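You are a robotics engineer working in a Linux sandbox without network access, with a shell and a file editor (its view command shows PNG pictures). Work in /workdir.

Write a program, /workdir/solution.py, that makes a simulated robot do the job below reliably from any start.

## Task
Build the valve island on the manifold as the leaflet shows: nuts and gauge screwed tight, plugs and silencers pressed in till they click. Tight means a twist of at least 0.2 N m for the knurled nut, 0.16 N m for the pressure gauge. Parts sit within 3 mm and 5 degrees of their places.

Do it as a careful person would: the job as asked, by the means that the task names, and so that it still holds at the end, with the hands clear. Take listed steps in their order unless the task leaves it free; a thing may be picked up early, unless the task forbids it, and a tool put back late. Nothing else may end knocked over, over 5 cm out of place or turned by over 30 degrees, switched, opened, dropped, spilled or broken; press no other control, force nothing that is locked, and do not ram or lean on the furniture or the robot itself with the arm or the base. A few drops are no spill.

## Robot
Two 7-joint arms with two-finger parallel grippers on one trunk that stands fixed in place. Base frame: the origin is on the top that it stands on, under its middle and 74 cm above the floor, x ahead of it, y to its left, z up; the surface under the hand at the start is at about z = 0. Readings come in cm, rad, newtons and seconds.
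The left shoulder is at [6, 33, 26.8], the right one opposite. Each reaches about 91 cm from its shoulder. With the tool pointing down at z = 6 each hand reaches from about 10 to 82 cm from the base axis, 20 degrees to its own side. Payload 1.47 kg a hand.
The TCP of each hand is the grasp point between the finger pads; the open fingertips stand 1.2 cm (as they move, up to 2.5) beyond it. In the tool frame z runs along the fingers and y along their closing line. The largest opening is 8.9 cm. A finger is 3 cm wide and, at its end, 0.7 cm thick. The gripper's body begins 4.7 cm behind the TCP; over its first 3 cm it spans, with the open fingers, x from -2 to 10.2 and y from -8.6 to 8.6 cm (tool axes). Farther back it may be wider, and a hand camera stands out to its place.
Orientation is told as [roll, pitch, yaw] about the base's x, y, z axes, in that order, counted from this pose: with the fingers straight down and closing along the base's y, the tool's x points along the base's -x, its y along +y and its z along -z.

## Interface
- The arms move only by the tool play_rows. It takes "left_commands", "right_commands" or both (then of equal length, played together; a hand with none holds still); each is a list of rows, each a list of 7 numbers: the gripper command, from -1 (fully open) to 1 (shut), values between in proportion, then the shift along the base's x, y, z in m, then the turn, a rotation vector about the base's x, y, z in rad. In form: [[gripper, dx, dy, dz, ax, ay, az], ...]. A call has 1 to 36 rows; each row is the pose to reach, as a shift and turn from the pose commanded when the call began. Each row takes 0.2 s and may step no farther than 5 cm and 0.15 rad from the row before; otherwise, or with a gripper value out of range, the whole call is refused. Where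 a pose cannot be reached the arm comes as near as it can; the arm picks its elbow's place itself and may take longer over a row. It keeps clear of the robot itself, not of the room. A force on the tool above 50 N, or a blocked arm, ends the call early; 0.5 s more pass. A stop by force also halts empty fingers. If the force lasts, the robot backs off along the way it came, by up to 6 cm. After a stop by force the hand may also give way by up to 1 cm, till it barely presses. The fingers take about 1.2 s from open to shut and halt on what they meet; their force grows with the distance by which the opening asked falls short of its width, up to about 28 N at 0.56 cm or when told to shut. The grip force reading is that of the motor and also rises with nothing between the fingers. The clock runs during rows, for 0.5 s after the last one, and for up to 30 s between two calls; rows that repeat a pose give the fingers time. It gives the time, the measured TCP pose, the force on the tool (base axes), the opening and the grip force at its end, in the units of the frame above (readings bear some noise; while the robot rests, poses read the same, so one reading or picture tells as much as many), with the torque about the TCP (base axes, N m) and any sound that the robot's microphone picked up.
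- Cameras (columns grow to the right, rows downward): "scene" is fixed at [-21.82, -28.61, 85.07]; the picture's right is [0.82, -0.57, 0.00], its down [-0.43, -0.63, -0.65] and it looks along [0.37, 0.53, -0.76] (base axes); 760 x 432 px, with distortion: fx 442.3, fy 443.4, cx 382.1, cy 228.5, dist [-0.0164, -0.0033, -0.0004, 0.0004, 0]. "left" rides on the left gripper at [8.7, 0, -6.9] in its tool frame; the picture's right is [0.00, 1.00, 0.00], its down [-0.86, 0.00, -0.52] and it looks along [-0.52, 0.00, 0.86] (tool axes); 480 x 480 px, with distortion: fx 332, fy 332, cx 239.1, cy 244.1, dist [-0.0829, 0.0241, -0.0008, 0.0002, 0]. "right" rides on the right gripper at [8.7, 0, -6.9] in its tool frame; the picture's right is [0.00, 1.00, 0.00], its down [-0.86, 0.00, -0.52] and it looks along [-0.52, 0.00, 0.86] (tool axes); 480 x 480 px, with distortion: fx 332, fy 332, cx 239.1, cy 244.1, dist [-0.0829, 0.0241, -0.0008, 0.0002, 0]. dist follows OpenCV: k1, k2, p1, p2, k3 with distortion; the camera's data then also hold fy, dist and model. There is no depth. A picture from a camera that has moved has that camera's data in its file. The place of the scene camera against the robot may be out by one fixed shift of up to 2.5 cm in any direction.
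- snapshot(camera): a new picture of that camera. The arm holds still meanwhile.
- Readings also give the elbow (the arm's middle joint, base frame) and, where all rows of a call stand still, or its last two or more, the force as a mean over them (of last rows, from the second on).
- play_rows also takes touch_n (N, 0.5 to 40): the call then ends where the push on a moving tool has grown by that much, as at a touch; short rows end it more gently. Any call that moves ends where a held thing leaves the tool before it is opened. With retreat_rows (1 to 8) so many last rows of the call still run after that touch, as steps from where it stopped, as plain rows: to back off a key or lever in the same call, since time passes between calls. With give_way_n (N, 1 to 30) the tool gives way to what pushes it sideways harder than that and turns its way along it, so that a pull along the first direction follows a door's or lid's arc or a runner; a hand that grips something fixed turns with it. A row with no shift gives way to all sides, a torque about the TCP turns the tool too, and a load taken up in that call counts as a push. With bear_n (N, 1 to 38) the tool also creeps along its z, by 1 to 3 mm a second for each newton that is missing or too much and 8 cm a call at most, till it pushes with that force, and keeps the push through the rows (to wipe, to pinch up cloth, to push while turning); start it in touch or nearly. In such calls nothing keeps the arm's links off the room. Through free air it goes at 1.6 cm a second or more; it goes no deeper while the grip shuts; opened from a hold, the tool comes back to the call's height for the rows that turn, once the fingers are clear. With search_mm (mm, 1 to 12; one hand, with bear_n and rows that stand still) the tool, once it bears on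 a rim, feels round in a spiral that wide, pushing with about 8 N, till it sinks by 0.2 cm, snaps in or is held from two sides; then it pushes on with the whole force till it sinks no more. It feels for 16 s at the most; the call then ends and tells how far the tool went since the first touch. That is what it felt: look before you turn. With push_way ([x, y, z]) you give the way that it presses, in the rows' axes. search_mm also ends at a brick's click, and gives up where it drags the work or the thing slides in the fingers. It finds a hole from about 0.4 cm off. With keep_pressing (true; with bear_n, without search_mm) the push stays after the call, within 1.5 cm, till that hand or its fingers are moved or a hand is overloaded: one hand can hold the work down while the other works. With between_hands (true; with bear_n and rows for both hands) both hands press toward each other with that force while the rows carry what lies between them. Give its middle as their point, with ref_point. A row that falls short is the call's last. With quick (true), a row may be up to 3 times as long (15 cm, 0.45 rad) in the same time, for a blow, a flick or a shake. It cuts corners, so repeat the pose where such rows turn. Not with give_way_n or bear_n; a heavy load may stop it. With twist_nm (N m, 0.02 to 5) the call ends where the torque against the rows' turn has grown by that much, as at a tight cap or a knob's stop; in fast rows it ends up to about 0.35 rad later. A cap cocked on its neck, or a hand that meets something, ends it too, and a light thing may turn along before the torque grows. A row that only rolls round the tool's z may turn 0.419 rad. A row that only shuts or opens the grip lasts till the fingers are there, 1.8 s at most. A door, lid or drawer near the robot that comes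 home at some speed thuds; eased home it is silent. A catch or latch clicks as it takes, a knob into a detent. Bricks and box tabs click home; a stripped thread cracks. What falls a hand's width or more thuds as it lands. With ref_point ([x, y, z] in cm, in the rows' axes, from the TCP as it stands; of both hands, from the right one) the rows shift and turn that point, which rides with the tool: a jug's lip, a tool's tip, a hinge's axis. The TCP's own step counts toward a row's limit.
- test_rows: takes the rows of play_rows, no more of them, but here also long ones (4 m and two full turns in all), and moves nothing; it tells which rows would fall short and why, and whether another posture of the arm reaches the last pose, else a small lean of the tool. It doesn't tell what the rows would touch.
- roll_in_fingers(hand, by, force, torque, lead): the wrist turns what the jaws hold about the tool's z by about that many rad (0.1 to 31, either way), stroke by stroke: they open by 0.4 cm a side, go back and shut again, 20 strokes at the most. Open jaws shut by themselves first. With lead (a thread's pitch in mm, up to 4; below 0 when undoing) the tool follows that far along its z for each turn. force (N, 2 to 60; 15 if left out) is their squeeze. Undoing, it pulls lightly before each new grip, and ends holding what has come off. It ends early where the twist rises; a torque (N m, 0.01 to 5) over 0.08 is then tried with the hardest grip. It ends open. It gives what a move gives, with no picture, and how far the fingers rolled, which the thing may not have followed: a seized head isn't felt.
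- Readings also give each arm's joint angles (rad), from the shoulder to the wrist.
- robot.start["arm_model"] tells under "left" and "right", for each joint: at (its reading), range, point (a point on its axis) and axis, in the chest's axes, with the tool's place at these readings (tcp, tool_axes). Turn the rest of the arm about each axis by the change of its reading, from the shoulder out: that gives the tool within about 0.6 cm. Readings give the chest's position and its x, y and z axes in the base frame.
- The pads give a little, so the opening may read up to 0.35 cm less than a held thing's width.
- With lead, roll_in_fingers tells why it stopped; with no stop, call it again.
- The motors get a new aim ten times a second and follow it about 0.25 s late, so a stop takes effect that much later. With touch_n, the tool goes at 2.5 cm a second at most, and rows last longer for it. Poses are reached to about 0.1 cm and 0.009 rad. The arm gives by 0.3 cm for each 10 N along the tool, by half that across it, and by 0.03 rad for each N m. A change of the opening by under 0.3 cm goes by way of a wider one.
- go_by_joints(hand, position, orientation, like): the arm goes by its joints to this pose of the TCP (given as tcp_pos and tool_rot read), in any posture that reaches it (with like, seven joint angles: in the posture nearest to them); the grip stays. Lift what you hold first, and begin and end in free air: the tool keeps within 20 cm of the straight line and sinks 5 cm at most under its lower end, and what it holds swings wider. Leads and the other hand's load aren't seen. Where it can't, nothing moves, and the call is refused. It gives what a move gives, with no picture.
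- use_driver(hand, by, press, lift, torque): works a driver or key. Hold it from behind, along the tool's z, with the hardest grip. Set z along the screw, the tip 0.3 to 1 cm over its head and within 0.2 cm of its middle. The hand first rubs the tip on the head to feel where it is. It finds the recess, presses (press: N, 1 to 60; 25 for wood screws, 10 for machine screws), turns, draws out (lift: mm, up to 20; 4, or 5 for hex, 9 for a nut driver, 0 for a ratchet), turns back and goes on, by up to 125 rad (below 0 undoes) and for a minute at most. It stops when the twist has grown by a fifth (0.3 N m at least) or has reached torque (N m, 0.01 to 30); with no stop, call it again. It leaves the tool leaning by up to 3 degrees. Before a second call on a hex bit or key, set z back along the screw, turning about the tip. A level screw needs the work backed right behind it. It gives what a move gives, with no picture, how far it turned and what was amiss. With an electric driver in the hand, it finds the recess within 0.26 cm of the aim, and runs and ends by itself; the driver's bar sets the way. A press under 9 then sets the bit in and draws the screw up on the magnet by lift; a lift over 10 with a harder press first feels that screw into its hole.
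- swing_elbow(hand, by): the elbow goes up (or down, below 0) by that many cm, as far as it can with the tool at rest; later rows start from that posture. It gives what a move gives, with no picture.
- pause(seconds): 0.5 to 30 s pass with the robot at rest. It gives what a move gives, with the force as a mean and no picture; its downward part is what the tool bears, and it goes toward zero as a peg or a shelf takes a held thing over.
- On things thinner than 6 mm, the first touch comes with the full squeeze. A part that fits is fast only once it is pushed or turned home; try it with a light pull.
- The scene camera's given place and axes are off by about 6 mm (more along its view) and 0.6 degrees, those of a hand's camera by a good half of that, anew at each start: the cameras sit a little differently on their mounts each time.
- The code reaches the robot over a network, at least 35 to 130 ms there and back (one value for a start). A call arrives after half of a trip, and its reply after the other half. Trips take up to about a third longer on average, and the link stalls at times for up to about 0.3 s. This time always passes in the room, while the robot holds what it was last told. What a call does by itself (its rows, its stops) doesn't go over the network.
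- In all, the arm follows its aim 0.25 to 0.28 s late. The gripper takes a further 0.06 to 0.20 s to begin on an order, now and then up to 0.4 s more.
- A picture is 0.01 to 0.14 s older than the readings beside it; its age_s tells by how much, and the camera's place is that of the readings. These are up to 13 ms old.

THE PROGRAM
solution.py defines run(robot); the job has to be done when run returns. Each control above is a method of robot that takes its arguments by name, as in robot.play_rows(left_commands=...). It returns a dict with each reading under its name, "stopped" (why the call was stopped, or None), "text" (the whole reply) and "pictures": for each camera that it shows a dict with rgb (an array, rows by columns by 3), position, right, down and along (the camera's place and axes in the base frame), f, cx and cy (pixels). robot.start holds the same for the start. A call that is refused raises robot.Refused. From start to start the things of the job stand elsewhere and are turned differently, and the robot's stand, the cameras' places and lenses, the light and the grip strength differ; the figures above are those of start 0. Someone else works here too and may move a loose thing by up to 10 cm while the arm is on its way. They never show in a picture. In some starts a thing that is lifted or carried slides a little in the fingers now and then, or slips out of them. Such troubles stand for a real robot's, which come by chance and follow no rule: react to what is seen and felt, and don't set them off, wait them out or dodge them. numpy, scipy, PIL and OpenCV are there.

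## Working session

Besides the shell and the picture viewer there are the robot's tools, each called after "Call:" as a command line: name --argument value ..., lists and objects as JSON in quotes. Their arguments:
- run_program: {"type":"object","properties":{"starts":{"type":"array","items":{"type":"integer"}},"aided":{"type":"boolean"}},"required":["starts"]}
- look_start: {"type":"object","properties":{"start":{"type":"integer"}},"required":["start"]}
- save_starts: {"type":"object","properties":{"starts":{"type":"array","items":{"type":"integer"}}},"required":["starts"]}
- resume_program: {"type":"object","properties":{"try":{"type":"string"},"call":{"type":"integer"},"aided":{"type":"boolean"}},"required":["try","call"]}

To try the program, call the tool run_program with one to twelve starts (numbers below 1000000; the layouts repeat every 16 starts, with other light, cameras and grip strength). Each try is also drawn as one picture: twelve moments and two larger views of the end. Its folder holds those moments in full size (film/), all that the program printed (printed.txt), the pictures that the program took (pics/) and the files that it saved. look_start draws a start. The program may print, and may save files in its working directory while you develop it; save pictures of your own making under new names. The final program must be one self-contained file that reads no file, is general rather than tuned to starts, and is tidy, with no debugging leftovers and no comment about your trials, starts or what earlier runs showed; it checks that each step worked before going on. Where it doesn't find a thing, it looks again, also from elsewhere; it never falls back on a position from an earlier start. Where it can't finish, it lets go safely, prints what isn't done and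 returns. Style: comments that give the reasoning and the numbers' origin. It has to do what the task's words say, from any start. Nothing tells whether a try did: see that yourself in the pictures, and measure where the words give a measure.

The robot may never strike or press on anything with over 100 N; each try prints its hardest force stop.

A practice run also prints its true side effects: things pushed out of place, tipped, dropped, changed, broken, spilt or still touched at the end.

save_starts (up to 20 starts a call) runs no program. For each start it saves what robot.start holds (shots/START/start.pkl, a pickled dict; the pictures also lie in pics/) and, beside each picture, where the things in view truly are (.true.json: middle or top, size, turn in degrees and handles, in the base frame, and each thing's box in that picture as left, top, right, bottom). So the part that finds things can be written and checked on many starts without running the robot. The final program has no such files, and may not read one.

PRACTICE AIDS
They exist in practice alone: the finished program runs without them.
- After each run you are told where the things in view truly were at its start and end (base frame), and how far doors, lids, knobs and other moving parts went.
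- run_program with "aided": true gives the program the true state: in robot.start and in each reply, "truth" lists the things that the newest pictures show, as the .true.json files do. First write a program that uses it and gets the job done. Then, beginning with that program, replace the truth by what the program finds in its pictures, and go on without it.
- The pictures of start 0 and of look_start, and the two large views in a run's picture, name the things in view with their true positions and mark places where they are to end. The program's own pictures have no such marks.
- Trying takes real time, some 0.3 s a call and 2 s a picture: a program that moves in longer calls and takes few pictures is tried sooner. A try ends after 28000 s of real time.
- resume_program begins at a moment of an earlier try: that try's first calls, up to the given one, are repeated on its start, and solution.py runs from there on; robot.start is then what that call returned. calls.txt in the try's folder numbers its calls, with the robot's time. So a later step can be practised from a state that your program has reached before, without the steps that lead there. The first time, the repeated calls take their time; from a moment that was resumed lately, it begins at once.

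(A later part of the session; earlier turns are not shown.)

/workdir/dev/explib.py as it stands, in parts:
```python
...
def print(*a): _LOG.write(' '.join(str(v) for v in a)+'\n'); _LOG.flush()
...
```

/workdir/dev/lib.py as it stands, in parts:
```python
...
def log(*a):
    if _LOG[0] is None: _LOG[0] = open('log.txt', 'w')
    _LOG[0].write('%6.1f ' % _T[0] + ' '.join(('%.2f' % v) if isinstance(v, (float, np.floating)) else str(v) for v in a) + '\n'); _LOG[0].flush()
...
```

Call:
run_program --starts '[44,45,46,47,48,49,50,51,52,53,54,55]' --aided true

```text
start 44: the program ran to its end; ended at 2165 s after 1333 calls; force stops 0; side effects: none; picture: runs/020_start44/film.png
truly, at the start (base frame, cm): blue lift valve middle [12.8, 2.0, 1.8], turned 77.0 degrees; black coil middle [33.7, 10.4, 1.4], turned 56.0 degrees; gold stroke valve middle [25.0, 18.6, 1.8], turned 7.0 degrees; black coil middle [6.4, 15.8, 1.4], turned 57.0 degrees; gold stroke valve middle [40.7, 6.9, 1.8], turned 2.0 degrees; black coil middle [23.7, 36.6, 1.4], turned -79.0 degrees; blue lift valve middle [41.4, 27.0, 1.8], turned 9.0 degrees; black coil middle [46.1, 35.8, 1.4], turned -80.0 degrees; knurled nut middle [36.0, -39.2, 2.8], turned -91.0 degrees; grey plug middle [37.7, -58.1, 1.6], turned -133.0 degrees; knurled nut middle [27.2, -41.1, 2.8], turned -102.0 degrees; grey plug middle [21.1, -60.9, 1.6], turned 89.0 degrees; knurled nut middle [27.2, -46.5, 2.8], turned -69.0 degrees; grey plug middle [42.1, -50.9, 1.1], turned 128.0 degrees; knurled nut middle [33.6, -51.7, 2.8], turned -109.0 degrees; grey plug middle [34.3, -26.5, 1.6], turned -24.0 degrees
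truly, at the end (base frame, cm): blue lift valve middle [25.8, -2.6, 4.6], turned -90.0 degrees; black coil middle [26.2, -13.8, 7.2], turned -90.0 degrees; gold stroke valve middle [25.7, -13.8, 4.6], turned -90.0 degrees; black coil middle [26.2, -19.4, 7.2], turned -90.0 degrees; gold stroke valve middle [25.7, -8.2, 4.6], turned -90.0 degrees; black coil middle [26.2, -8.2, 7.2], turned -90.0 degrees; blue lift valve middle [25.8, -19.4, 4.6], turned -90.0 degrees; black coil middle [26.2, -2.5, 7.2], turned -91.0 degrees; knurled nut middle [28.4, -2.6, 9.4], turned -43.0 degrees; grey plug middle [23.2, -2.5, 9.4], turned -90.0 degrees; knurled nut middle [28.4, -8.2, 9.4], turned -32.0 degrees; grey plug middle [23.2, -13.8, 9.4], turned -90.0 degrees; knurled nut middle [28.4, -13.8, 9.4], turned -23.0 degrees; grey plug middle [23.3, -19.3, 9.4], turned -90.0 degrees; knurled nut middle [28.4, -19.4, 9.4], turned -66.0 degrees; grey plug middle [23.2, -8.3, 9.4], turned -90.0 degrees
The valve island is built.
done 19 2164.8

start 45: the program ran to its end; ended at 1262 s after 683 calls; force stops 0; side effects: air plug2 is still touched; picture: runs/020_start45/film.png
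truly, at the start (base frame, cm): blue lift valve middle [56.7, 72.1, 1.8], turned 139.0 degrees; black coil middle [47.1, 23.4, 1.4], turned -161.0 degrees; gold stroke valve middle [45.1, 45.7, 1.8], turned -1.0 degrees; black coil middle [19.4, 30.3, 1.4], turned 166.0 degrees; gold stroke valve middle [34.4, 54.0, 1.8], turned 169.0 degrees; black coil middle [19.8, 47.1, 1.4], turned -81.0 degrees; blue lift valve middle [16.5, 68.3, 1.8], turned -34.0 degrees; black coil middle [42.3, 67.1, 1.4], turned 46.0 degrees; knurled nut middle [37.3, -2.1, 2.8], turned -81.0 degrees; grey plug middle [46.8, -3.7, 1.6], turned -112.0 degrees; knurled nut middle [28.2, -5.0, 2.8], turned -92.0 degrees; grey plug middle [24.8, -23.0, 1.6], turned -60.0 degrees; knurled nut middle [38.4, -10.5, 2.8], turned -99.0 degrees; grey plug middle [22.3, -12.9, 1.6], turned -67.0 degrees; knurled nut middle [31.2, -10.4, 2.8], turned -55.0 degrees; grey plug middle [18.1, -0.7, 1.6], turned -93.0 degrees
truly, at the end (base frame, cm): blue lift valve middle [30.8, 15.6, 4.6], turned -90.0 degrees; black coil middle [31.2, 26.8, 7.2], turned -90.0 degrees; gold stroke valve middle [30.7, 26.8, 4.6], turned -90.0 degrees; black coil middle [31.2, 15.6, 7.2], turned -89.0 degrees; gold stroke valve middle [30.7, 21.2, 4.6], turned -90.0 degrees; black coil middle [31.2, 32.4, 7.2], turned -90.0 degrees; blue lift valve middle [30.7, 32.4, 4.6], turned -90.0 degrees; black coil middle [31.2, 21.2, 7.2], turned -90.0 degrees; knurled nut middle [33.4, 32.4, 9.4], turned -121.0 degrees; grey plug middle [28.3, 32.4, 9.4], turned -90.0 degrees; knurled nut middle [33.4, 15.6, 9.4], turned -86.0 degrees; grey plug middle [18.7, 58.1, 38.8], turned -27.0 degrees; knurled nut middle [33.4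, 26.8, 9.4], turned -77.0 degrees; grey plug middle [28.3, 26.8, 9.4], turned -90.0 degrees; knurled nut middle [33.4, 21.2, 9.4], turned -30.0 degrees; grey plug middle [18.1, -0.7, 1.6], turned -93.0 degrees
^^^^^^^^^
  File "solution.py", line 2458, in deliver
    Insertion(hand, seat, access).run()
    ~~~~~~~~~~~~~~~~~~~~~~~~~~~~~~~~~^^
  File "solution.py", line 2034, in run
    seat.fast = self.click() if seat.kind in CLICKS else self.slide()
                ~~~~~~~~~~^^
  File "solution.py", line 2103, in click
    self.sink(-0.3, 5)
    ~~~~~~~~~^^^^^^^^^
  File "solution.py", line 2024, in sink
    log('      height', self.height, 'clicked' * self.clicked)  #DBG
                                     ~~~~~~~~~~^~~~~~~~~~~~~~
TypeError: can't multiply sequence by non-int of type 'numpy.bool'

done 14 1262.4

start 46: the program ran to its end; ended at 3505 s after 1713 calls; force stops 0; side effects: none; picture: runs/020_start46/film.png
truly, at the start (base frame, cm): blue lift valve middle [20.3, 29.5, 1.8], turned 89.0 degrees; black coil middle [46.3, 34.4, 1.4], turned -31.0 degrees; gold stroke valve middle [18.0, 66.6, 1.8], turned 178.0 degrees; black coil middle [47.1, 58.0, 1.4], turned -86.0 degrees; gold stroke valve middle [31.4, 63.2, 1.8], turned -98.0 degrees; black coil middle [6.5, 46.7, 1.4], turned -159.0 degrees; blue lift valve middle [31.8, 52.6, 1.8], turned 107.0 degrees; black coil middle [43.7, 72.4, 1.4], turned -103.0 degrees; knurled nut middle [28.0, -6.2, 2.8], turned -85.0 degrees; grey plug middle [21.1, 23.7, 1.6], turned 146.0 degrees; knurled nut middle [39.3, -8.7, 2.8], turned -97.0 degrees; grey plug middle [21.8, 9.6, 1.6], turned -140.0 degrees; knurled nut middle [38.8, -13.4, 2.8], turned -83.0 degrees;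 grey plug middle [45.2, 4.8, 1.1], turned 109.0 degrees; knurled nut middle [32.5, -12.1, 2.8], turned -111.0 degrees; grey plug middle [48.9, -5.7, 1.6], turned 27.0 degrees
truly, at the end (base frame, cm): blue lift valve middle [30.7, 15.6, 4.6], turned -90.0 degrees; black coil middle [31.2, 26.8, 7.2], turned -90.0 degrees; gold stroke valve middle [30.8, 21.2, 4.6], turned -90.0 degrees; black coil middle [31.2, 32.4, 7.2], turned -90.0 degrees; gold stroke valve middle [30.7, 26.8, 4.6], turned -90.0 degrees; black coil middle [31.2, 21.2, 7.2], turned -90.0 degrees; blue lift valve middle [30.7, 32.4, 4.6], turned -90.0 degrees; black coil middle [31.2, 15.6, 7.2], turned -90.0 degrees; knurled nut middle [33.4, 21.2, 9.4], turned -87.0 degrees; grey plug middle [28.2, 21.2, 9.4], turned -90.0 degrees; knurled nut middle [33.4, 15.6, 9.4], turned -96.0 degrees; grey plug middle [28.2, 26.8, 9.4], turned -90.0 degrees; knurled nut middle [33.4, 26.8, 9.4], turned -63.0 degrees; grey plug middle [43.9, 8.1, 1.1], turned 68.0 degrees; knurled nut middle [33.4, 32.4, 9.4], turned -43.0 degrees; grey plug middle [28.3, 32.3, 9.4], turned -90.0 degrees
Stopped, gave up on the plug of station 4. Not done: plug of station 4, far silencer, near silencer, gauge.
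done 15 3505.1

start 47: the program ran to its end; ended at 2059 s after 1058 calls; force stops 0; side effects: none; picture: runs/020_start47/film.png
truly, at the start (base frame, cm): blue lift valve middle [13.7, -8.6, 1.8], turned -129.0 degrees; black coil middle [47.9, 5.5, 1.4], turned 40.0 degrees; gold stroke valve middle [20.3, 16.0, 1.8], turned -97.0 degrees; black coil middle [52.5, 17.2, 1.4], turned 8.0 degrees; gold stroke valve middle [43.9, 31.1, 1.8], turned 163.0 degrees; black coil middle [36.4, 17.8, 1.4], turned -161.0 degrees; blue lift valve middle [4.0, 10.3, 1.8], turned -64.0 degrees; black coil middle [16.4, 3.2, 1.4], turned 35.0 degrees; knurled nut middle [24.4, -50.4, 2.8], turned -85.0 degrees; knurled nut middle [33.7, -49.0, 2.8], turned -111.0 degrees; grey plug middle [33.7, -29.3, 1.6], turned -162.0 degrees; knurled nut middle [34.7, -57.4, 2.8], turned -81.0 degrees; grey plug middle [40.4, -32.2, 1.6], turned 55.0 degrees; knurled nut middle [24.3, -55.9, 2.8], turned -80.0 degrees; grey plug middle [45.6, -58.6, 1.6], turned -83.0 degrees; white silencer middle [5.7, -56.4, 2.3], turned 60.0 degrees
truly, at the end (base frame, cm): blue lift valve middle [25.8, -12.6, 4.6], turned -90.0 degrees; black coil middle [26.2, -29.4, 7.2], turned -90.0 degrees; gold stroke valve middle [25.8, -18.2, 4.6], turned -90.0 degrees; black coil middle [26.2, -18.2, 7.2], turned -90.0 degrees; gold stroke valve middle [25.8, -23.8, 4.6], turned -90.0 degrees; black coil middle [26.2, -23.8, 7.2], turned -90.0 degrees; blue lift valve middle [25.8, -29.4, 4.6], turned -90.0 degrees; black coil middle [26.2, -12.6, 7.2], turned -90.0 degrees; knurled nut middle [28.4, -29.4, 9.4], turned -20.0 degrees; grey plug middle [23.3, -12.6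, 9.4], turned -90.0 degrees; knurled nut middle [28.4, -23.8, 9.4], turned -89.0 degrees; grey plug middle [23.3, -29.4, 9.4], turned -90.0 degrees; knurled nut middle [28.4, -18.2, 9.4], turned -33.0 degrees; grey plug middle [23.3, -18.1, 9.4], turned -90.0 degrees; knurled nut middle [28.4, -12.6, 9.4], turned -9.0 degrees; grey plug middle [23.3, -23.8, 9.4], turned -90.0 degrees
Stopped, gave up on the gauge: no hand gets at the gauge from above. Not done: gauge.
done 18 2058.6

start 48: the program ran to its end; ended at 1742 s after 989 calls; force stops 0; side effects: none; picture: runs/020_start48/film.png
truly, at the start (base frame, cm): blue lift valve middle [34.8, 36.2, 1.8], turned -104.0 degrees; black coil middle [31.2, 46.7, 1.4], turned 67.0 degrees; gold stroke valve middle [33.1, 24.6, 1.8], turned -4.0 degrees; black coil middle [15.7, 49.9, 1.4], turned -26.0 degrees; gold stroke valve middle [13.2, 71.2, 1.8], turned 139.0 degrees; black coil middle [40.6, 49.0, 1.4], turned -51.0 degrees; blue lift valve middle [6.8, 52.1, 1.8], turned -136.0 degrees; black coil middle [28.0, 65.0, 1.4], turned 53.0 degrees; knurled nut middle [26.2, -1.6, 2.8], turned -76.0 degrees; grey plug middle [8.9, 8.0, 1.6], turned -60.0 degrees; knurled nut middle [19.1, -5.4, 2.8], turned -67.0 degrees; grey plug middle [10.8, -18.4, 1.6], turned 100.0 degrees; knurled nut middle [21.7, -10.3, 2.8], turned -104.0 degrees; grey plug middle [29.0, 11.6, 1.6], turned 61.0 degrees; knurled nut middle [28.4, -10.9, 2.8], turned -122.0 degrees; grey plug middle [40.9, -6.0, 1.6], turned 156.0 degrees
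truly, at the end (base frame, cm): black coil middle [21.2, 21.2, 7.2], turned -90.0 degrees; black coil middle [21.2, 26.8, 7.2], turned -90.0 degrees; black coil middle [21.2, 32.4, 7.2], turned -90.0 degrees; blue lift valve middle [20.8, 15.6, 4.6], turned -90.0 degrees; black coil middle [21.2, 15.6, 7.2], turned -90.0 degrees; knurled nut middle [23.4, 32.4, 9.4], turned 151.0 degrees; grey plug middle [18.2, 26.8, 9.4], turned -90.0 degrees; knurled nut middle [23.4, 21.2, 9.4], turned -44.0 degrees; grey plug middle [18.3, 15.6, 9.4], turned -90.0 degrees; knurled nut middle [23.4, 15.6, 9.4], turned -114.0 degrees; grey plug middle [18.2, 21.1, 9.4], turned -90.0 degrees; knurled nut middle [23.4, 26.8, 9.4], turned -123.0 degrees; pressure gauge middle [21.0, 9.0, 3.7], turned 3.0 degrees
The valve island is built.
done 19 1741.9

start 49: the program ran to its end; ended at 1990 s after 1077 calls; force stops 0; side effects: none; picture: runs/020_start49/film.png
truly, at the start (base frame, cm): blue lift valve middle [38.5, -16.0, 1.8], turned 159.0 degrees; black coil middle [35.6, 0.2, 1.4], turned -151.0 degrees; gold stroke valve middle [30.9, 23.5, 1.8], turned -88.0 degrees; black coil middle [42.1, 10.5, 1.4], turned -40.0 degrees; gold stroke valve middle [29.4, 32.8, 1.8], turned -37.0 degrees; black coil middle [49.3, 20.0, 1.4], turned 110.0 degrees; blue lift valve middle [8.8, -7.0, 1.8], turned 164.0 degrees; black coil middle [28.1, 11.4, 1.4], turned 107.0 degrees; knurled nut middle [35.7, -49.9, 2.8], turned -102.0 degrees; grey plug middle [20.2, -67.3, 1.6], turned 166.0 degrees; knurled nut middle [24.2, -53.5, 2.8], turned -100.0 degrees; grey plug middle [18.6, -15.3, 1.1], turned -168.0 degrees; knurled nut middle [29.6, -55.1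, 2.8], turned -113.0 degrees; grey plug middle [38.6, -39.8, 1.6], turned -21.0 degrees; knurled nut middle [35.3, -55.6, 2.8], turned -81.0 degrees; grey plug middle [41.1, -63.2, 1.6], turned -97.0 degrees
truly, at the end (base frame, cm): blue lift valve middle [25.8, -12.6, 4.6], turned -90.0 degrees; black coil middle [26.2, -12.6, 7.2], turned -90.0 degrees; gold stroke valve middle [25.8, -18.2, 4.6], turned -90.0 degrees; black coil middle [26.2, -18.2, 7.2], turned -90.0 degrees; gold stroke valve middle [25.8, -23.8, 4.6], turned -90.0 degrees; black coil middle [26.2, -29.4, 7.2], turned -90.0 degrees; blue lift valve middle [25.8, -29.4, 4.6], turned -90.0 degrees; black coil middle [26.2, -23.8, 7.2], turned -90.0 degrees; knurled nut middle [28.4, -18.2, 9.4], turned -53.0 degrees; grey plug middle [23.3, -23.8, 9.4], turned -90.0 degrees; knurled nut middle [28.4, -29.4, 9.4], turned -111.0 degrees; grey plug middle [23.3, -29.5, 9.5], turned -90.0 degrees; knurled nut middle [28.4, -23.8, 9.4], turned -64.0 degrees; grey plug middle [23.3, -18.2, 9.4], turned -90.0 degrees; knurled nut middle [28.4, -12.6, 9.4], turned -6.0 degrees; grey plug middle [23.3, -12.6, 9.4], turned -90.0 degrees
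Stopped, gave up on the gauge: no hand gets at the gauge from above. Not done: gauge.
done 18 1990.4

start 50: the program did not end by itself; ended at 76 s after 39 calls; force stops 0; side effects: none; picture: runs/020_start50/film.png
truly, at the start (base frame, cm): blue lift valve middle [40.9, 2.6, 1.8], turned 91.0 degrees; black coil middle [11.7, -5.4, 1.4], turned -60.0 degrees; gold stroke valve middle [10.3, -19.4, 1.8], turned -13.0 degrees; black coil middle [41.4, -17.7, 1.4], turned -89.0 degrees; gold stroke valve middle [4.6, 12.5, 1.8], turned -176.0 degrees; black coil middle [18.4, 24.7, 1.4], turned 133.0 degrees; blue lift valve middle [50.6, 8.5, 1.8], turned -2.0 degrees; black coil middle [30.2, 33.4, 1.4], turned -93.0 degrees; knurled nut middle [34.7, -49.3, 2.8], turned -95.0 degrees; grey plug middle [41.9, -48.4, 1.8], turned -21.0 degrees; knurled nut middle [28.3, -49.6, 2.8], turned -92.0 degrees; grey plug middle [13.4, -48.6, 1.6], turned 175.0 degrees; knurled nut middle [27.4, -57.4, 2.8], turned -56.0 degrees; grey plug middle [17.7, -68.9, 1.6], turned 85.0 degrees; knurled nut middle [23.2, -49.9, 2.8], turned -93.0 degrees; grey plug middle [40.9, -39.8, 1.6], turned 99.0 degrees
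truly, at the end (base frame, cm): blue lift valve middle [40.9, 2.6, 1.8], turned 91.0 degrees; black coil middle [11.7, -5.4, 1.4], turned -60.0 degrees; gold stroke valve middle [10.3, -19.4, 1.8], turned -13.0 degrees; black coil middle [41.4, -17.7, 1.4], turned -89.0 degrees; gold stroke valve middle [4.6, 12.5, 1.8], turned -176.0 degrees; black coil middle [18.4, 24.7, 1.4], turned 133.0 degrees; blue lift valve middle [50.6, 8.5, 1.8], turned -2.0 degrees; black coil middle [30.2, 33.4, 1.4], turned -93.0 degrees; grey plug middle [41.9, -48.4, 1.8], turned -21.0 degrees; knurled nut middle [28.3, -49.6, 2.8], turned -92.0 degrees; grey plug middle [13.4, -48.6, 1.6], turned 175.0 degrees; grey plug middle [17.7, -68.9, 1.6], turned 85.0 degrees; white silencer middle [44.4, -27.6, 2.3], turned -86.0 degrees; pressure gauge middle [53.1, -51.3, 2.0], turned 105.0 degrees; leaflet middle [58.2, -23.8, 13.3], turned -91.0 degrees

start 51: the program ran to its end; ended at 805 s after 502 calls; force stops 0; side effects: none; picture: runs/020_start51/film.png
truly, at the start (base frame, cm): blue lift valve middle [38.4, 54.1, 1.8], turned 23.0 degrees; black coil middle [17.4, 26.1, 1.4], turned -60.0 degrees; gold stroke valve middle [39.5, 37.5, 1.8], turned 25.0 degrees; black coil middle [24.5, 42.2, 1.4], turned 163.0 degrees; gold stroke valve middle [18.7, 58.9, 1.8], turned 82.0 degrees; black coil middle [36.7, 70.5, 1.4], turned -148.0 degrees; blue lift valve middle [49.0, 42.2, 1.8], turned -77.0 degrees; black coil middle [54.0, 58.6, 1.4], turned -119.0 degrees; knurled nut middle [37.0, -1.1, 2.8], turned -85.0 degrees; grey plug middle [48.5, -2.5, 1.6], turned -150.0 degrees; knurled nut middle [39.7, -9.8, 2.8], turned -73.0 degrees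; grey plug middle [43.6, 17.1, 1.6], turned -33.0 degrees; knurled nut middle [31.7, -3.9, 2.8], turned -105.0 degrees; grey plug middle [40.2, 11.0, 1.6], turned -82.0 degrees; knurled nut middle [34.6, -14.1, 2.8], turned -78.0 degrees; grey plug middle [23.0, -3.2, 1.6], turned 163.0 degrees
truly, at the end (base frame, cm): blue lift valve middle [30.8, 15.6, 4.6], turned -90.0 degrees; black coil middle [17.4, 26.1, 1.4], turned -60.0 degrees; gold stroke valve middle [30.8, 26.8, 4.6], turned -90.0 degrees; black coil middle [24.5, 42.2, 1.4], turned 163.0 degrees; gold stroke valve middle [30.8, 21.2, 4.6], turned -90.0 degrees; black coil middle [31.2, 32.4, 7.2], turned -90.0 degrees; blue lift valve middle [30.8, 32.4, 4.6], turned -90.0 degrees; black coil middle [31.2, 26.8, 7.2], turned -90.0 degrees; knurled nut middle [37.0, -1.1, 2.8], turned -85.0 degrees; grey plug middle [48.5, -2.5, 1.6], turned -150.0 degrees; knurled nut middle [39.7, -9.8, 2.8], turned -73.0 degrees; grey plug middle [43.6, 17.1, 1.6], turned -33.0 degrees; knurled nut middle [31.7, -3.9, 2.8], turned -105.0 degrees; grey plug middle [40.2, 11.0, 1.6], turned -82.0 degrees; knurled nut middle [34.6, -14.1, 2.8], turned -78.0 degrees; grey plug middle [23.0, -3.2, 1.6], turned 163.0 degrees
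Stopped, gave up on the coil of station 3: the fingers met something on their way to the coil. Not done: coil of station 3, coil of station 4, nut of station 1, nut of station 2, nut of station 3, nut of station 4, plug of station 1, plug of station 2, plug of station 3, plug of station 4, far silencer, near silencer, gauge.
done 6 805.2

start 52: the program ran to its end; ended at 1764 s after 1099 calls; force stops 0; side effects: none; picture: runs/020_start52/film.png
truly, at the start (base frame, cm): blue lift valve middle [46.9, 29.2, 1.8], turned -170.0 degrees; black coil middle [36.4, -3.0, 1.4], turned -148.0 degrees; gold stroke valve middle [12.4, -6.5, 1.8], turned 120.0 degrees; black coil middle [24.7, 5.1, 1.4], turned -84.0 degrees; gold stroke valve middle [14.4, 7.0, 1.8], turned 87.0 degrees; black coil middle [55.0, 10.8, 1.4], turned 140.0 degrees; blue lift valve middle [2.0, 11.9, 1.8], turned 94.0 degrees; black coil middle [32.4, 28.7, 1.4], turned -133.0 degrees; knurled nut middle [24.3, -47.5, 2.8], turned -100.0 degrees; grey plug middle [13.4, -45.4, 1.6], turned 25.0 degrees; knurled nut middle [28.7, -50.2, 2.8], turned -100.0 degrees; grey plug middle [14.3, -50.8, 1.6], turned -117.0 degrees; knurled nut middle [24.3, -60.2, 2.8], turned -70.0 degrees; grey plug middle [42.8, -50.5, 1.6], turned -172.0 degrees; knurled nut middle [23.5, -54.7, 2.8], turned -76.0 degrees; grey plug middle [31.2, -41.5, 1.6], turned 83.0 degrees
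truly, at the end (base frame, cm): blue lift valve middle [25.8, -29.4, 4.6], turned -90.0 degrees; black coil middle [26.2, -23.8, 7.2], turned -90.0 degrees; gold stroke valve middle [25.7, -18.2, 4.6], turned -90.0 degrees; black coil middle [26.2, -12.6, 7.2], turned -90.0 degrees; gold stroke valve middle [25.8, -23.8, 4.6], turned -90.0 degrees; black coil middle [26.2, -29.4, 7.2], turned -90.0 degrees; blue lift valve middle [25.8, -12.6, 4.6], turned -90.0 degrees; black coil middle [26.2, -18.2, 7.2], turned -90.0 degrees; knurled nut middle [28.4, -23.8, 9.4], turned -52.0 degrees; grey plug middle [23.3, -29.4, 9.4], turned -90.0 degrees; knurled nut middle [28.4, -29.4, 9.4], turned 0.0 degrees; grey plug middle [23.2, -12.6, 9.4], turned -90.0 degrees; knurled nut middle [28.4, -12.6, 9.4], turned -62.0 degrees; grey plug middle [23.3, -18.2, 9.4], turned -90.0 degrees; knurled nut middle [28.4, -18.2, 9.4], turned -2.0 degrees; grey plug middle [23.2, -23.8, 9.4], turned -91.0 degrees
Stopped, gave up on the gauge: no hand gets at the gauge from above. Not done: gauge.
done 18 1764.4

start 53: the program ran to its end; ended at 1545 s after 859 calls; force stops 0; side effects: none; picture: runs/020_start53/film.png
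truly, at the start (base frame, cm): blue lift valve middle [40.2, 52.2, 1.8], turned -54.0 degrees; black coil middle [41.2, 41.0, 1.4], turned -14.0 degrees; black coil middle [42.6, 26.0, 1.4], turned 62.0 degrees; gold stroke valve middle [62.6, 46.9, 1.8], turned -180.0 degrees; black coil middle [50.4, 64.2, 1.4], turned -58.0 degrees; blue lift valve middle [28.3, 70.1, 1.8], turned 153.0 degrees; black coil middle [19.3, 42.8, 1.4], turned 176.0 degrees; knurled nut middle [37.7, -2.2, 2.8], turned -91.0 degrees; grey plug middle [17.8, 30.2, 1.6], turned 49.0 degrees; knurled nut middle [36.6, -6.7, 2.8], turned -94.0 degrees; grey plug middle [28.5, -24.6, 1.6], turned -103.0 degrees; knurled nut middle [31.9, -6.2, 2.8], turned -109.0 degrees; grey plug middle [46.9, -20.4, 1.6], turned -119.0 degrees; knurled nut middle [35.6, -15.8, 2.8], turned -97.0 degrees; grey plug middle [22.5, -16.5, 1.1], turned -112.0 degrees; white silencer middle [33.9, -24.1, 2.3], turned 10.0 degrees
truly, at the end (base frame, cm): blue lift valve middle [30.7, 32.4, 4.6], turned -90.0 degrees; black coil middle [31.2, 32.4, 7.2], turned -90.0 degrees; gold stroke valve middle [30.8, 21.2, 4.6], turned -90.0 degrees; black coil middle [31.2, 26.8, 7.2], turned -90.0 degrees; gold stroke valve middle [30.7, 26.8, 4.6], turned -90.0 degrees; black coil middle [31.2, 21.2, 7.2], turned -90.0 degrees; blue lift valve middle [30.7, 15.6, 4.6], turned -90.0 degrees; black coil middle [31.2, 15.6, 7.2], turned -90.0 degrees; knurled nut middle [33.4, 32.4, 9.4], turned -68.0 degrees; grey plug middle [28.2, 15.6, 9.4], turned -89.0 degrees; knurled nut middle [33.4, 15.6, 9.4], turned -92.0 degrees; grey plug middle [28.2, 26.9, 9.4], turned -90.0 degrees; knurled nut middle [33.4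, 26.8, 9.4], turned -91.0 degrees; grey plug middle [28.2, 32.4, 9.4], turned -90.0 degrees; knurled nut middle [33.4, 21.2, 9.4], turned -71.0 degrees; grey plug middle [28.3, 21.2, 9.4], turned -90.0 degrees
The valve island is built.
done 19 1544.9

start 54: the program ran to its end; ended at 2036 s after 1175 calls; force stops 0; side effects: none; picture: runs/020_start54/film.png
truly, at the start (base frame, cm): blue lift valve middle [34.3, 36.5, 1.8], turned 76.0 degrees; black coil middle [31.5, 13.2, 1.4], turned 1.0 degrees; gold stroke valve middle [15.1, -4.1, 1.8], turned 14.0 degrees; black coil middle [41.6, 2.6, 1.4], turned 174.0 degrees; gold stroke valve middle [6.5, 18.2, 1.8], turned -173.0 degrees; black coil middle [18.1, 14.3, 1.4], turned 48.0 degrees; blue lift valve middle [8.9, 6.8, 1.8], turned -170.0 degrees; black coil middle [56.1, 4.3, 1.4], turned -112.0 degrees; knurled nut middle [24.2, -37.1, 2.8], turned -93.0 degrees; grey plug middle [12.6, -14.4, 1.6], turned -96.0 degrees; knurled nut middle [33.8, -42.8, 2.8], turned -81.0 degrees; grey plug middle [33.3, -27.3, 1.6], turned -86.0 degrees; knurled nut middle [30.4, -48.2, 2.8], turned -99.0 degrees; grey plug middle [42.2, -49.2, 1.6], turned 65.0 degrees; knurled nut middle [27.8, -42.6, 2.8], turned -93.0 degrees; grey plug middle [42.2, -41.6, 1.1], turned 106.0 degrees
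truly, at the end (base frame, cm): blue lift valve middle [25.7, -2.6, 4.6], turned -90.0 degrees; black coil middle [26.2, -8.2, 7.2], turned -90.0 degrees; gold stroke valve middle [25.7, -8.2, 4.6], turned -90.0 degrees; black coil middle [26.2, -2.6, 7.2], turned -90.0 degrees; gold stroke valve middle [25.8, -13.8, 4.6], turned -90.0 degrees; black coil middle [26.2, -13.8, 7.2], turned -90.0 degrees; blue lift valve middle [25.7, -19.4, 4.6], turned -90.0 degrees; black coil middle [26.2, -19.4, 7.2], turned -90.0 degrees; knurled nut middle [28.4, -19.4, 9.4], turned -132.0 degrees; grey plug middle [23.2, -8.3, 9.4], turned -90.0 degrees; knurled nut middle [28.4, -8.2, 9.4], turned -35.0 degrees; grey plug middle [23.2, -2.6, 9.4], turned -90.0 degrees; knurled nut middle [28.4, -2.6, 9.4], turned -20.0 degrees; grey plug middle [23.2, -19.4, 9.4], turned -90.0 degrees; knurled nut middle [28.4, -13.8, 9.4], turned -44.0 degrees; grey plug middle [23.3, -13.8, 9.4], turned -89.0 degrees
The valve island is built.
done 19 2036.0

start 55: the program ran to its end; ended at 2239 s after 1031 calls; force stops 0; side effects: none; picture: runs/020_start55/film.png
truly, at the start (base frame, cm): blue lift valve middle [41.5, -7.0, 1.8], turned -66.0 degrees; black coil middle [39.1, 3.7, 1.4], turned -85.0 degrees; gold stroke valve middle [27.2, 21.2, 1.8], turned 27.0 degrees; black coil middle [21.0, 37.0, 1.4], turned -55.0 degrees; gold stroke valve middle [8.6, 7.9, 1.8], turned 122.0 degrees; black coil middle [42.0, 14.2, 1.4], turned 16.0 degrees; blue lift valve middle [11.6, 16.9, 1.8], turned -55.0 degrees; black coil middle [40.4, 27.7, 1.4], turned -1.0 degrees; knurled nut middle [24.2, -35.7, 2.8], turned -87.0 degrees; grey plug middle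 [42.5, -50.4, 1.6], turned -84.0 degrees; knurled nut middle [24.2, -46.8, 2.8], turned -91.0 degrees; grey plug middle [32.8, -58.7, 1.8], turned 171.0 degrees; knurled nut middle [29.5, -43.7, 2.8], turned -116.0 degrees; knurled nut middle [35.8, -49.1, 2.8], turned -58.0 degrees; grey plug middle [33.9, -27.5, 1.6], turned -63.0 degrees; white silencer middle [31.3, -32.1, 2.3], turned -150.0 degrees
truly, at the end (base frame, cm): blue lift valve middle [25.8, -2.6, 4.6], turned -90.0 degrees; black coil middle [26.2, -2.6, 7.2], turned -90.0 degrees; gold stroke valve middle [25.8, -13.8, 4.6], turned -90.0 degrees; black coil middle [26.2, -19.4, 7.2], turned -90.0 degrees; gold stroke valve middle [25.8, -8.2, 4.6], turned -90.0 degrees; black coil middle [26.2, -8.2, 7.2], turned -90.0 degrees; blue lift valve middle [25.7, -19.4, 4.6], turned -90.0 degrees; black coil middle [26.2, -13.8, 7.2], turned -90.0 degrees; knurled nut middle [28.4, -19.4, 9.4], turned -128.0 degrees; grey plug middle [23.3, -8.2, 9.4], turned -90.0 degrees; knurled nut middle [28.4, -13.8, 9.4], turned -40.0 degrees; grey plug middle [23.2, -19.4, 9.4], turned -90.0 degrees; knurled nut middle [28.4, -2.6, 9.4], turned -46.0 degrees; grey plug middle [23.3, -13.8, 9.4], turned -90.0 degrees; knurled nut middle [28.4, -8.2, 9.4], turned -4.0 degrees; grey plug middle [23.3, -2.6, 9.4], turned -90.0 degrees
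Stopped, gave up on the gauge: the fingers met something on their way to the gauge. Not done: gauge.
done 18 2239.3
```

```bash
cd /workdir; awk 'NR%4==1' /tmp/load.txt; cat runs/020_start50/printed.txt | tail -5; tail -3 runs/020_start50/log.txt | cut -c1-200; dmesg 2>/dev/null | tail -3; for d in runs/020_start*; do echo "== $d $(grep SURVEY $d/log.txt)"; grep -h "TROUBLE\|SLIP" $d/log.txt | sed 's/^ *[0-9.]* *//; s/SLIP.*/SLIP/' | sort | uniq -c | sort -rn | cut -c1-150; done
```

```text
00:35:15 281 3703 0.00 0.12 0.15 1/125 6545
00:40:24 3686 297 25.01 9.58 3.63 11/189 6701
00:44:24 2988 996 3.35 7.76 4.39 1/184 15049
00:48:24 3025 959 0.48 3.75 3.50 2/185 19213
00:52:24 3044 940 0.87 2.19 2.90 2/184 22736
00:56:24 3018 965 0.30 1.20 2.33 3/183 25992
01:00:24 2781 1203 0.31 0.77 1.89 1/179 28848
01:04:24 2874 1110 1.31 0.97 1.71 2/179 31510
01:08:24 2759 1224 1.39 1.07 1.56 1/177 2347
01:12:24 2724 1260 1.06 1.17 1.49 3/173 5497
  75.9    new plug [ 13.39 -48.59   1.59]   ] yaw -93.7 tilt 0.0 [2.27 1.   0.7 ] 6.48
  75.9    new nut [ 27.45 -57.36   2.8 ] 2.  ] yaw 1.2 tilt 0.0 [2.49 1.   0.79] 6.64
  75.9    new silencer [ 19.03 -57.42   2.23] 0.  ] yaw 0.4 tilt 0.0 [2.9  1.   0.79] 6.56
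== runs/020_start44   68.5 SURVEY [2, 2, 4, 1, 4, 2, 4]
      4 SLIP
      2 TROUBLE the plug of station 3 finds no way in
      2 TROUBLE the gold valve has slipped out of the fingers
      1 TROUBLE the plug of station 2 finds no way in
      1 TROUBLE the nut of station 3 finds no way in
      1 TROUBLE the left arm finds no clear way
      1 TROUBLE the gold valve of station 3 finds no way in
      1 TROUBLE the coil is not between the fingers as it should be
      1 TROUBLE the blue valve of station 1 finds no way in
== runs/020_start45   76.6 SURVEY [2, 2, 5, 1, 4, 2, 4]
      4 TROUBLE the left arm is refused its way
      1 TROUBLE the coil of station 2 finds no way in
      1 SLIP
== runs/020_start46   85.1 SURVEY [2, 2, 5, 1, 4, 2, 4]
      2 TROUBLE the coil of station 1 finds no way in
      2 TROUBLE the blue valve is not between the fingers as it should be
      1 TROUBLE the right arm is refused its way
      1 TROUBLE the nut of station 1 finds no way in
      1 TROUBLE the gold valve of station 2 finds no way in
      1 TROUBLE the fingers met something on their way to the plug
      1 TROUBLE the coil of station 4 finds no way in
      1 TROUBLE the coil has slipped out of the fingers
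      1 SLIP
== runs/020_start47   75.2 SURVEY [2, 2, 5, 1, 4, 2, 4]
     15 TROUBLE the left arm is refused its way
     15 TROUBLE no hand gets at the gauge from above
      3 TROUBLE the plug is not between the fingers as it should be
      2 TROUBLE the plug of station 3 finds no way in
== runs/020_start48   82.4 SURVEY [2, 1, 4, 1, 4, 2, 4]
      7 TROUBLE the right arm is refused its way
      2 SLIP
      1 TROUBLE the top of the nut of station 3 was 0.7 cm off its height
      1 TROUBLE the top of the nut of station 2 was 0.7 cm off its height
      1 TROUBLE the top of the nut of station 1 was 0.7 cm off its height
      1 TROUBLE the right arm can't get there
      1 TROUBLE the plug has slipped out of the fingers
      1 TROUBLE the left arm is refused its way
      1 TROUBLE the coil has slipped out of the fingers
== runs/020_start49   67.9 SURVEY [2, 2, 4, 1, 4, 2, 4]
     14 TROUBLE no hand gets at the gauge from above
      6 TROUBLE the left arm is refused its way
      3 SLIP
      1 TROUBLE the plug of station 2 finds no way in
      1 TROUBLE the plug of station 1 finds no way in
      1 TROUBLE the nut of station 4 finds no way in
      1 TROUBLE the gauge finds no way in
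      1 TROUBLE the fingers met something on their way to the coil
== runs/020_start50 
== runs/020_start51   93.0 SURVEY [2, 2, 4, 1, 4, 2, 4]
     15 TROUBLE the fingers met something on their way to the coil
      1 TROUBLE the gold valve of station 3 sticks 4.3 cm above its place
      1 TROUBLE the coil of station 2 finds no way in
      1 TROUBLE the blue valve of station 1 finds no way in
      1 SLIP
== runs/020_start52   81.0 SURVEY [2, 2, 4, 1, 4, 2, 4]
     15 TROUBLE no hand gets at the gauge from above
      7 TROUBLE the left arm is refused its way
      3 TROUBLE the right arm is refused its way
      1 TROUBLE the nut of station 4 finds no way in
      1 TROUBLE the coil of station 3 finds no way in
      1 SLIP
== runs/020_start53   83.8 SURVEY [2, 2, 4, 1, 4, 2, 4]
      2 TROUBLE the fingers met something on their way to the plug
      1 TROUBLE the nut of station 2 finds no way in
      1 TROUBLE the left arm finds no clear way
      1 TROUBLE the gold valve of station 3 finds no way in
== runs/020_start54   84.7 SURVEY [2, 2, 4, 0, 3, 2, 4]
      8 TROUBLE the left arm finds no clear way
      1 TROUBLE the gold valve of station 3 finds no way in
      1 TROUBLE the coil of station 3 sticks 1.9 cm above its place
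      1 TROUBLE the coil of station 2 finds no way in
      1 TROUBLE the blue valve of station 4 finds no way in
      1 SLIP
== runs/020_start55   80.8 SURVEY [2, 2, 4, 1, 1, 2, 4]
     15 TROUBLE the fingers met something on their way to the gauge
      9 TROUBLE the left arm finds no clear way
      1 TROUBLE the right arm finds no clear way
      1 TROUBLE the plug of station 4 finds no way in
      1 TROUBLE the fingers met something on their way to the blue valve
```

```bash
cd /workdir; cat > /tmp/x1.py <<'E'
import glob,re,sys
for f in sorted(glob.glob('/workdir/runs/%s_start*/log.txt'%sys.argv[1])):
    L=open(f).read().split('\n'); s=f.split('start')[1][:-8]
    last_hold=[];hs=[];grip=''
    for l in L:
        if ' gripped ' in l: grip=l; last_hold=[]; hs=[]
        if '  hold ' in l or 'SLIP' in l: last_hold.append(l); hs=[]
        if '  height ' in l: hs.append(l.split()[2])
        if 'TROUBLE' in l and ('no way in' in l or 'sticks' in l):
            print(s,l[:80]); print('     ',re.sub(r' +',' ',grip)[:170])
            for h in last_hold: print('     ',re.sub(r' +',' ',h)[:170])
            print('      ',' '.join(hs))
E
python /tmp/x1.py 020 | head -150
```

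```text
44  197.0 TROUBLE the blue valve of station 1 finds no way in
       109.0 gripped blue valve support 0.65 [-0.06 0.03 0.01] [ 0. -0.01 0. ] TRUTH off [ 0.05 0.05 -0.1 ] dyaw -0.2 tilt 0.2/0
       116.3 hold blue valve support 0.70 TRUTH off [-0.08 0.01 -0.14] dyaw -0.3 tilt 0.3/0
       7.00 7.08 6.95 6.95 7.09 7.03 7.03 7.07 7.07 7.07 7.09 7.09 7.08 7.12 7.06 7.09 7.08
44  410.7 TROUBLE the gold valve of station 3 finds no way in
       324.5 gripped gold valve support 0.74 [-0.11 0.03 0.05] [-0. -0.01 -0. ] TRUTH off [ 0.03 0.05 -0.1 ] dyaw 0.0 tilt 0.0/0
       329.7 hold gold valve support 0.70 TRUTH off [ 0.04 0.02 -0.08] dyaw -0.0 tilt 0.2/0
       6.90 7.00 6.36 7.05 6.98 6.87 7.12 6.96 7.10 7.11 7.09 7.08 7.10 7.06 7.10 7.08 7.08 7.08
44 1089.5 TROUBLE the nut of station 3 finds no way in
      1004.1 gripped nut support 0.60 [-0.02 0.02 0.01] [-0. 0. -0.] TRUTH off [ 0.06 -0.06 0. ] dyaw 112.5 tilt 0.1/0
      1008.9 hold nut support 0.66 TRUTH off [ 0.02 0.05 -0.01] dyaw 112.6 tilt 0.2/0
       1.24 1.32 1.30 1.32 1.30 1.30 1.32 1.31 1.30 1.31 1.30 1.31 1.31 1.31 1.19 1.19 1.18
44 1500.0 TROUBLE the plug of station 2 finds no way in
      1410.2 gripped plug support 0.55 [ 0.02 0.03 -0.04] [0. 0. 0.] TRUTH off [ 0.02 0.03 -0.01] dyaw 0.4 tilt 0.1/0
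      1416.0 hold plug support 0.54 TRUTH off [-0.03 0.04 0.03] dyaw 0.2 tilt 0.3/1
       0.67 0.69 0.80 0.78 0.62 0.67 0.76 0.81 0.79 0.79 0.77 0.80 0.71 0.79 0.79 0.80 0.79
44 1663.8 TROUBLE the plug of station 3 finds no way in
      1569.7 gripped plug support 0.54 [-0.02 0.04 -0.06] [-0. -0. 0.01] TRUTH off [-0.05 -0.02 -0.02] dyaw 0.2 tilt 0.1/0
      1575.2 hold plug support 0.67 TRUTH off [ 0.05 -0.02 -0.01] dyaw 0.0 tilt 0.2/0
       0.64 0.60 0.71 0.69 0.76 0.60 0.77 0.75 0.77 0.77 0.76 0.76 0.76 0.76 0.76 0.76 0.77
44 1780.3 TROUBLE the plug of station 3 finds no way in
      1688.5 gripped plug support 0.55 [-0.02 -0.01 -0.04] [ 0. 0. -0.] TRUTH off [-0.01 0.03 -0.01] dyaw 0.5 tilt 0.3/0
      1692.7 hold plug support 0.57 TRUTH off [-0.02 -0.04 -0.04] dyaw -0.1 tilt 0.2/1
       0.63 0.63 0.77 0.76 0.62 0.66 0.77 0.77 0.77 0.78 0.77 0.75 0.78 0.76 0.74 0.78 0.78
45  404.9 TROUBLE the coil of station 2 finds no way in
       310.8 gripped coil support 0.80 [ 0.02 0.04 -0.04] [-0. 0. -0.] TRUTH off [ 0.04 -0.06 -0.02] dyaw 0.6 tilt 0.0/0
       315.5 hold coil support 0.71 TRUTH off [ 0.03 0.02 -0.01] dyaw 0.4 tilt 0.3/0
       3.93 4.04 4.07 4.00 3.94 4.01 4.10 4.10 4.09 4.11 4.08 4.10 4.10 4.10 4.11 4.09 4.11
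46  266.0 TROUBLE the gold valve of station 2 finds no way in
       179.5 gripped gold valve support 0.76 [ 0.05 -0.01 -0.03] [-0. 0.01 0. ] TRUTH off [-0.03 0.03 -0.1 ] dyaw -0.2 tilt 0.1/0
       184.0 hold gold valve support 0.79 TRUTH off [-0.04 -0.01 -0.1 ] dyaw 0.0 tilt 0.1/0
       6.98 6.88 7.11 7.11 6.97 7.10 7.05 7.08 7.09 7.08 7.10 7.08 7.11 7.08 7.06 7.06 7.11
46  535.3 TROUBLE the coil of station 1 finds no way in
       448.2 gripped coil support 0.80 [ 0.04 0.01 -0. ] [-0. 0. 0.] TRUTH off [-0.05 -0.01 -0.03] dyaw 0.3 tilt 0.1/0
       452.6 hold coil support 0.75 TRUTH off [-0.06 0.03 -0.08] dyaw 0.1 tilt 0.3/0
       3.93 3.88 4.10 4.09 3.91 4.10 4.10 4.07 4.10 4.10 3.86 4.10 4.11 4.11 4.12 4.10 4.10
46  642.1 TROUBLE the coil of station 1 finds no way in
       557.1 gripped coil support 0.83 [-0.01 0.02 0.03] [-0. -0. -0.] TRUTH off [-0.08 -0.02 -0.02] dyaw 0.0 tilt 0.0/0
       561.6 hold coil support 0.84 TRUTH off [-0.06 -0.04 -0.05] dyaw 0.0 tilt 0.3/0
       3.95 3.82 4.10 4.12 3.99 4.11 3.94 4.05 4.11 4.11 4.10 4.11 4.08 4.11 4.11 4.12 4.11
46 1307.9 TROUBLE the coil of station 4 finds no way in
      1209.9 gripped coil support 0.68 [-0.1 0.02 0.04] [ 0. -0. -0.] TRUTH off [ 0.05 0.02 -0.01] dyaw 0.1 tilt 90.0/90
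      1221.7 hold coil support 0.61 TRUTH off [-0.03 0.04 0.01] dyaw -171.7 tilt 0.0/90
       4.13 4.12 4.12 4.12 4.12 4.12 4.13 4.13 4.12 4.12 4.12 4.11 4.12 4.12 4.12 4.12 4.11
46 1641.2 TROUBLE the nut of station 1 finds no way in
      1559.4 gripped nut support 0.66 [ 0.03 0.01 -0. ] [-0. -0.01 -0. ] TRUTH off [-0.04 0.12 0. ] dyaw 112.2 tilt 0.1/0
      1564.4 hold nut support 0.23 TRUTH off [ 0.03 -0.04 -0.21] dyaw 112.6 tilt 0.2/0
      1564.4 SLIP merit 0.56 [-0.27 0.11 0. ] [0. 0.01 0. ] TRUTH off [-0.23 0.07 -0.21] dyaw 112.6 tilt 0.6/0
      1564.4 hold nut support 0.77 TRUTH off [-0.23 0.07 -0.21] dyaw 112.6 tilt 0.6/0
       1.08 0.97 1.05 1.07 1.06 1.07 1.04 1.00 1.07 1.06 1.06 1.08 1.06 1.05 1.06 1.07 1.07
47 1676.3 TROUBLE the plug of station 3 finds no way in
      1575.0 gripped plug support 0.48 [-0.07 -0.04 -0.03] [-0. -0.01 -0. ] TRUTH off [ 0.01 0.03 -0.02] dyaw -0.4 tilt 0.2/0
      1580.8 hold plug support 0.60 TRUTH off [-0.03 0.01 -0.01] dyaw -0.0 tilt 0.2/0
       0.61 0.59 0.72 0.63 0.62 0.61 0.75 0.75 0.76 0.75 0.78 0.76 0.76 0.76 0.75 0.75 0.75
47 1810.4 TROUBLE the plug of station 3 finds no way in
      1702.7 gripped plug support 0.48 [-0.01 -0. 0. ] [-0. -0. 0.01] TRUTH off [-0.02 0.01 -0.01] dyaw 0.2 tilt 0.0/0
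      1708.2 hold plug support 0.65 TRUTH off [-0.06 0.03 -0.03] dyaw -0.3 tilt 0.2/0
       0.62 0.67 0.80 0.69 0.70 0.67 0.67 0.79 0.79 0.78 0.79 0.78 0.79 0.77 0.80 0.79 0.78
49 1106.1 TROUBLE the nut of station 4 finds no way in
      1023.7 gripped nut support 0.64 [ 0.03 -0.01 0. ] [ 0. -0.01 0. ] TRUTH off [ 0.01 -0.01 0. ] dyaw -72.9 tilt 0.1/0
      1028.8 hold nut support 0.81 TRUTH off [ 0.03 0.07 -0.03] dyaw -73.6 tilt 0.1/0
       1.24 1.26 1.31 1.29 1.27 1.31 1.28 1.30 1.30 1.30 1.32 1.30 1.29 1.29 1.32 1.30 1.29
49 1356.2 TROUBLE the plug of station 1 finds no way in
      1263.6 gripped plug support 0.57 [-0.01 -0. 0.02] [ 0. -0.01 0.02] TRUTH off [-0.08 0.02 -0.01] dyaw 0.7 tilt 0.0/0
      1269.2 hold plug support 0.68 TRUTH off [-0.12 0.02 -0.02] dyaw -0.1 tilt 0.0/0
       0.61 0.65 0.76 0.74 0.58 0.62 0.70 0.76 0.77 0.77 0.75 0.77 0.78 0.75 0.78 0.78 0.76
49 1607.4 TROUBLE the plug of station 2 finds no way in
      1481.3 gripped plug support 0.51 [ 0.01 0.01 -0.08] [-0. -0.01 -0.01] TRUTH off [ 0. 0. -0.02] dyaw -0.5 tilt 0.1/0
      1487.7 hold plug support 0.64 TRUTH off [-0.04 -0.03 -0.05] dyaw 0.3 tilt 0.2/0
       0.58 0.64 0.72 0.71 0.59 0.63 0.76 0.75 0.74 0.75 0.74 0.76 0.76 0.77 0.75 0.77 0.76
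49 1940.3 TROUBLE the gauge finds no way in
      1849.6 gripped gauge support 0.65 [-0.05 -0.01 0.02] [-0. -0. 0.] 
      1854.9 hold gauge support 0.70 
       0.92 0.90 1.08 1.03 0.95 1.09 1.00 1.10 1.11 1.10 1.08 1.08 1.08 1.10 1.10 1.09 1.08
51  227.8 TROUBLE the blue valve of station 1 finds no way in
       140.5 gripped blue valve support 0.65 [-0.07 0.01 0.03] [-0. -0.01 0. ] TRUTH off [ 0.03 0.01 -0.1 ] dyaw -0.2 tilt 0.0/0
       144.7 hold blue valve support 0.69 TRUTH off [ 0.13 -0.05 -0.05] dyaw -0.0 tilt 0.0/0
       6.72 6.98 7.03 7.02 7.00 7.03 7.01 7.10 7.11 7.09 7.07 7.11 7.09 7.10 7.08 7.10 7.10
51  369.9 TROUBLE the gold valve of station 3 sticks 4.3 cm above its place
       320.7 gripped gold valve support 0.87 [0.01 0. 0.03] [-0. 0. -0.] TRUTH off [ 0.01 -0.04 -0.1 ] dyaw -0.5 tilt 0.0/0
       325.8 hold gold valve support 0.77 TRUTH off [-0.01 -0.05 -0.06] dyaw 0.2 tilt 0.2/0
       5.53 5.49 5.43 5.39 5.29 5.32 4.56 4.60 4.54 4.47 4.30 4.27
51  621.3 TROUBLE the coil of station 2 finds no way in
       541.1 gripped coil support 0.87 [-0.04 0.01 -0.01] [ 0. -0. -0.] TRUTH off [-0.04 -0.03 -0.03] dyaw -0.1 tilt 0.2/0
       545.7 hold coil support 0.82 TRUTH off [-0.07 -0.03 0.01] dyaw -0.1 tilt 0.1/0
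       3.86 3.99 4.04 3.95 3.95 4.04 4.04 4.08 4.09 4.07 4.09 4.07 4.09 4.07 4.09 4.09 4.09
52  497.5 TROUBLE the coil of station 3 finds no way in
       401.1 gripped coil support 0.78 [ 0.03 0. -0.05] [ 0. 0. -0.] TRUTH off [ 0. 0.05 -0.02] dyaw -0.3 tilt 0.3/0
       405.6 hold coil support 0.79 TRUTH off [-0.04 -0.04 -0.05] dyaw -0.4 tilt 0.3/1
       3.90 4.00 4.07 3.81 3.93 4.08 3.97 4.08 4.10 4.09 4.11 4.09 4.08 4.09 4.08 4.07 4.08
52 1119.1 TROUBLE the nut of station 4 finds no way in
      1034.1 gripped nut support 0.57 [ 0.02 -0.01 -0.07] [-0. -0.02 -0. ] TRUTH off [-0. 0. 0.] dyaw 96.4 tilt 0.2/0
      1038.0 hold nut support 0.59 TRUTH off [ 0.01 0. -0.02] dyaw 96.2 tilt 0.1/0
       1.24 1.29 1.29 1.27 1.27 1.27 1.29 1.29 1.26 1.28 1.29 1.26 1.30 1.26 1.28 1.27 1.29
53  283.3 TROUBLE the gold valve of station 3 finds no way in
       201.6 gripped gold valve support 0.78 [ 0.04 -0. 0. ] [0. 0.01 0. ] TRUTH off [-0.07 0.02 -0.1 ] dyaw 0.2 tilt 0.0/0
       207.7 hold gold valve support 0.67 TRUTH off [-0.11 -0.02 -0.08] dyaw -0.2 tilt 0.3/0
       7.02 6.75 7.13 7.10 7.07 7.12 6.96 7.07 7.11 7.10 7.08 7.10 7.08 7.09 7.11 7.07 7.07
53  725.4 TROUBLE the nut of station 2 finds no way in
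       644.2 gripped nut support 0.67 [ 0.02 -0.01 0.04] [-0. 0.01 0. ] TRUTH off [-0.01 0.1 0. ] dyaw 66.6 tilt 0.1/0
       648.8 hold nut support 0.70 TRUTH off [0.04 0. 0.02] dyaw 66.8 tilt 0.3/0
       1.29 1.27 1.34 1.32 1.32 1.33 1.34 1.32 1.34 1.34 1.33 1.34 1.30 1.34 1.34 1.32 1.33
54  291.9 TROUBLE the gold valve of station 3 finds no way in
       199.8 gripped gold valve support 0.64 [-0. -0.01 0.03] [-0. 0. 0.] TRUTH off [ 0.01 -0.06 -0.1 ] dyaw -0.1 tilt 0.1/0
       205.4 hold gold valve support 0.75 TRUTH off [ 0.04 -0.03 0.01] dyaw 0.1 tilt 0.2/0
       6.93 7.11 7.02 7.05 7.03 7.07 6.97 7.07 7.03 7.04 7.04 7.01 6.98 7.00 6.97 6.99 6.96
54  497.1 TROUBLE the blue valve of station 4 finds no way in
       393.9 gripped blue valve support 0.66 [-0.02 -0. 0.02] [-0. 0. -0.01] TRUTH off [ 0.01 0.01 -0.1 ] dyaw -0.1 tilt 0.2/0
       399.8 hold blue valve support 0.74 TRUTH off [ 0.06 -0. -0.04] dyaw -0.3 tilt 0.3/0
       6.94 7.08 7.07 6.68 7.03 6.95 6.81 7.07 7.09 7.08 7.10 7.09 7.10 7.08 7.09 7.07 7.07
54  704.5 TROUBLE the coil of station 2 finds no way in
       616.5 gripped coil support 0.79 [-0.03 0.03 0. ] [ 0. -0.01 -0. ] TRUTH off [ 0. -0.02 -0.03] dyaw -0.3 tilt 0.0/0
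       621.2 hold coil support 0.81 TRUTH off [-0.04 -0.07 -0.1 ] dyaw -0.1 tilt 0.1/0
       3.89 3.90 3.97 4.10 4.10 4.09 3.98 4.11 4.10 4.12 4.08 4.09 4.07 4.03 4.08 4.07 4.07
54  803.2 TROUBLE the coil of station 3 sticks 1.9 cm above its place
       757.1 gripped coil support 0.84 [ 0.01 0.04 -0.05] [-0. 0. -0.] TRUTH off [ 0. -0.01 -0.02] dyaw -0.3 tilt 0.2/0
       762.3 hold coil support 0.76 TRUTH off [-0.07 0.05 -0.04] dyaw -0.0 tilt 0.2/0
       2.77 2.22 2.19 2.13 2.01 1.95 1.94 1.95 1.94 1.95 1.92 1.94
55 1464.7 TROUBLE the plug of station 4 finds no way in
      1324.7 gripped plug support 0.56 [-0.08 0.01 0.06] [ 0. 0. -0.] TRUTH off [ 0.02 -0.01 -0.07] dyaw -89.4 tilt 90.0/90
      1343.0 hold plug support 0.59 TRUTH off [-0.02 -0.02 -0.01] dyaw -0.7 tilt 0.0/0
       0.67 0.81 0.83 0.76 0.78 0.81 0.78 0.82 0.82 0.82 0.74 0.80 0.81 0.82 0.82 0.83 0.82
```

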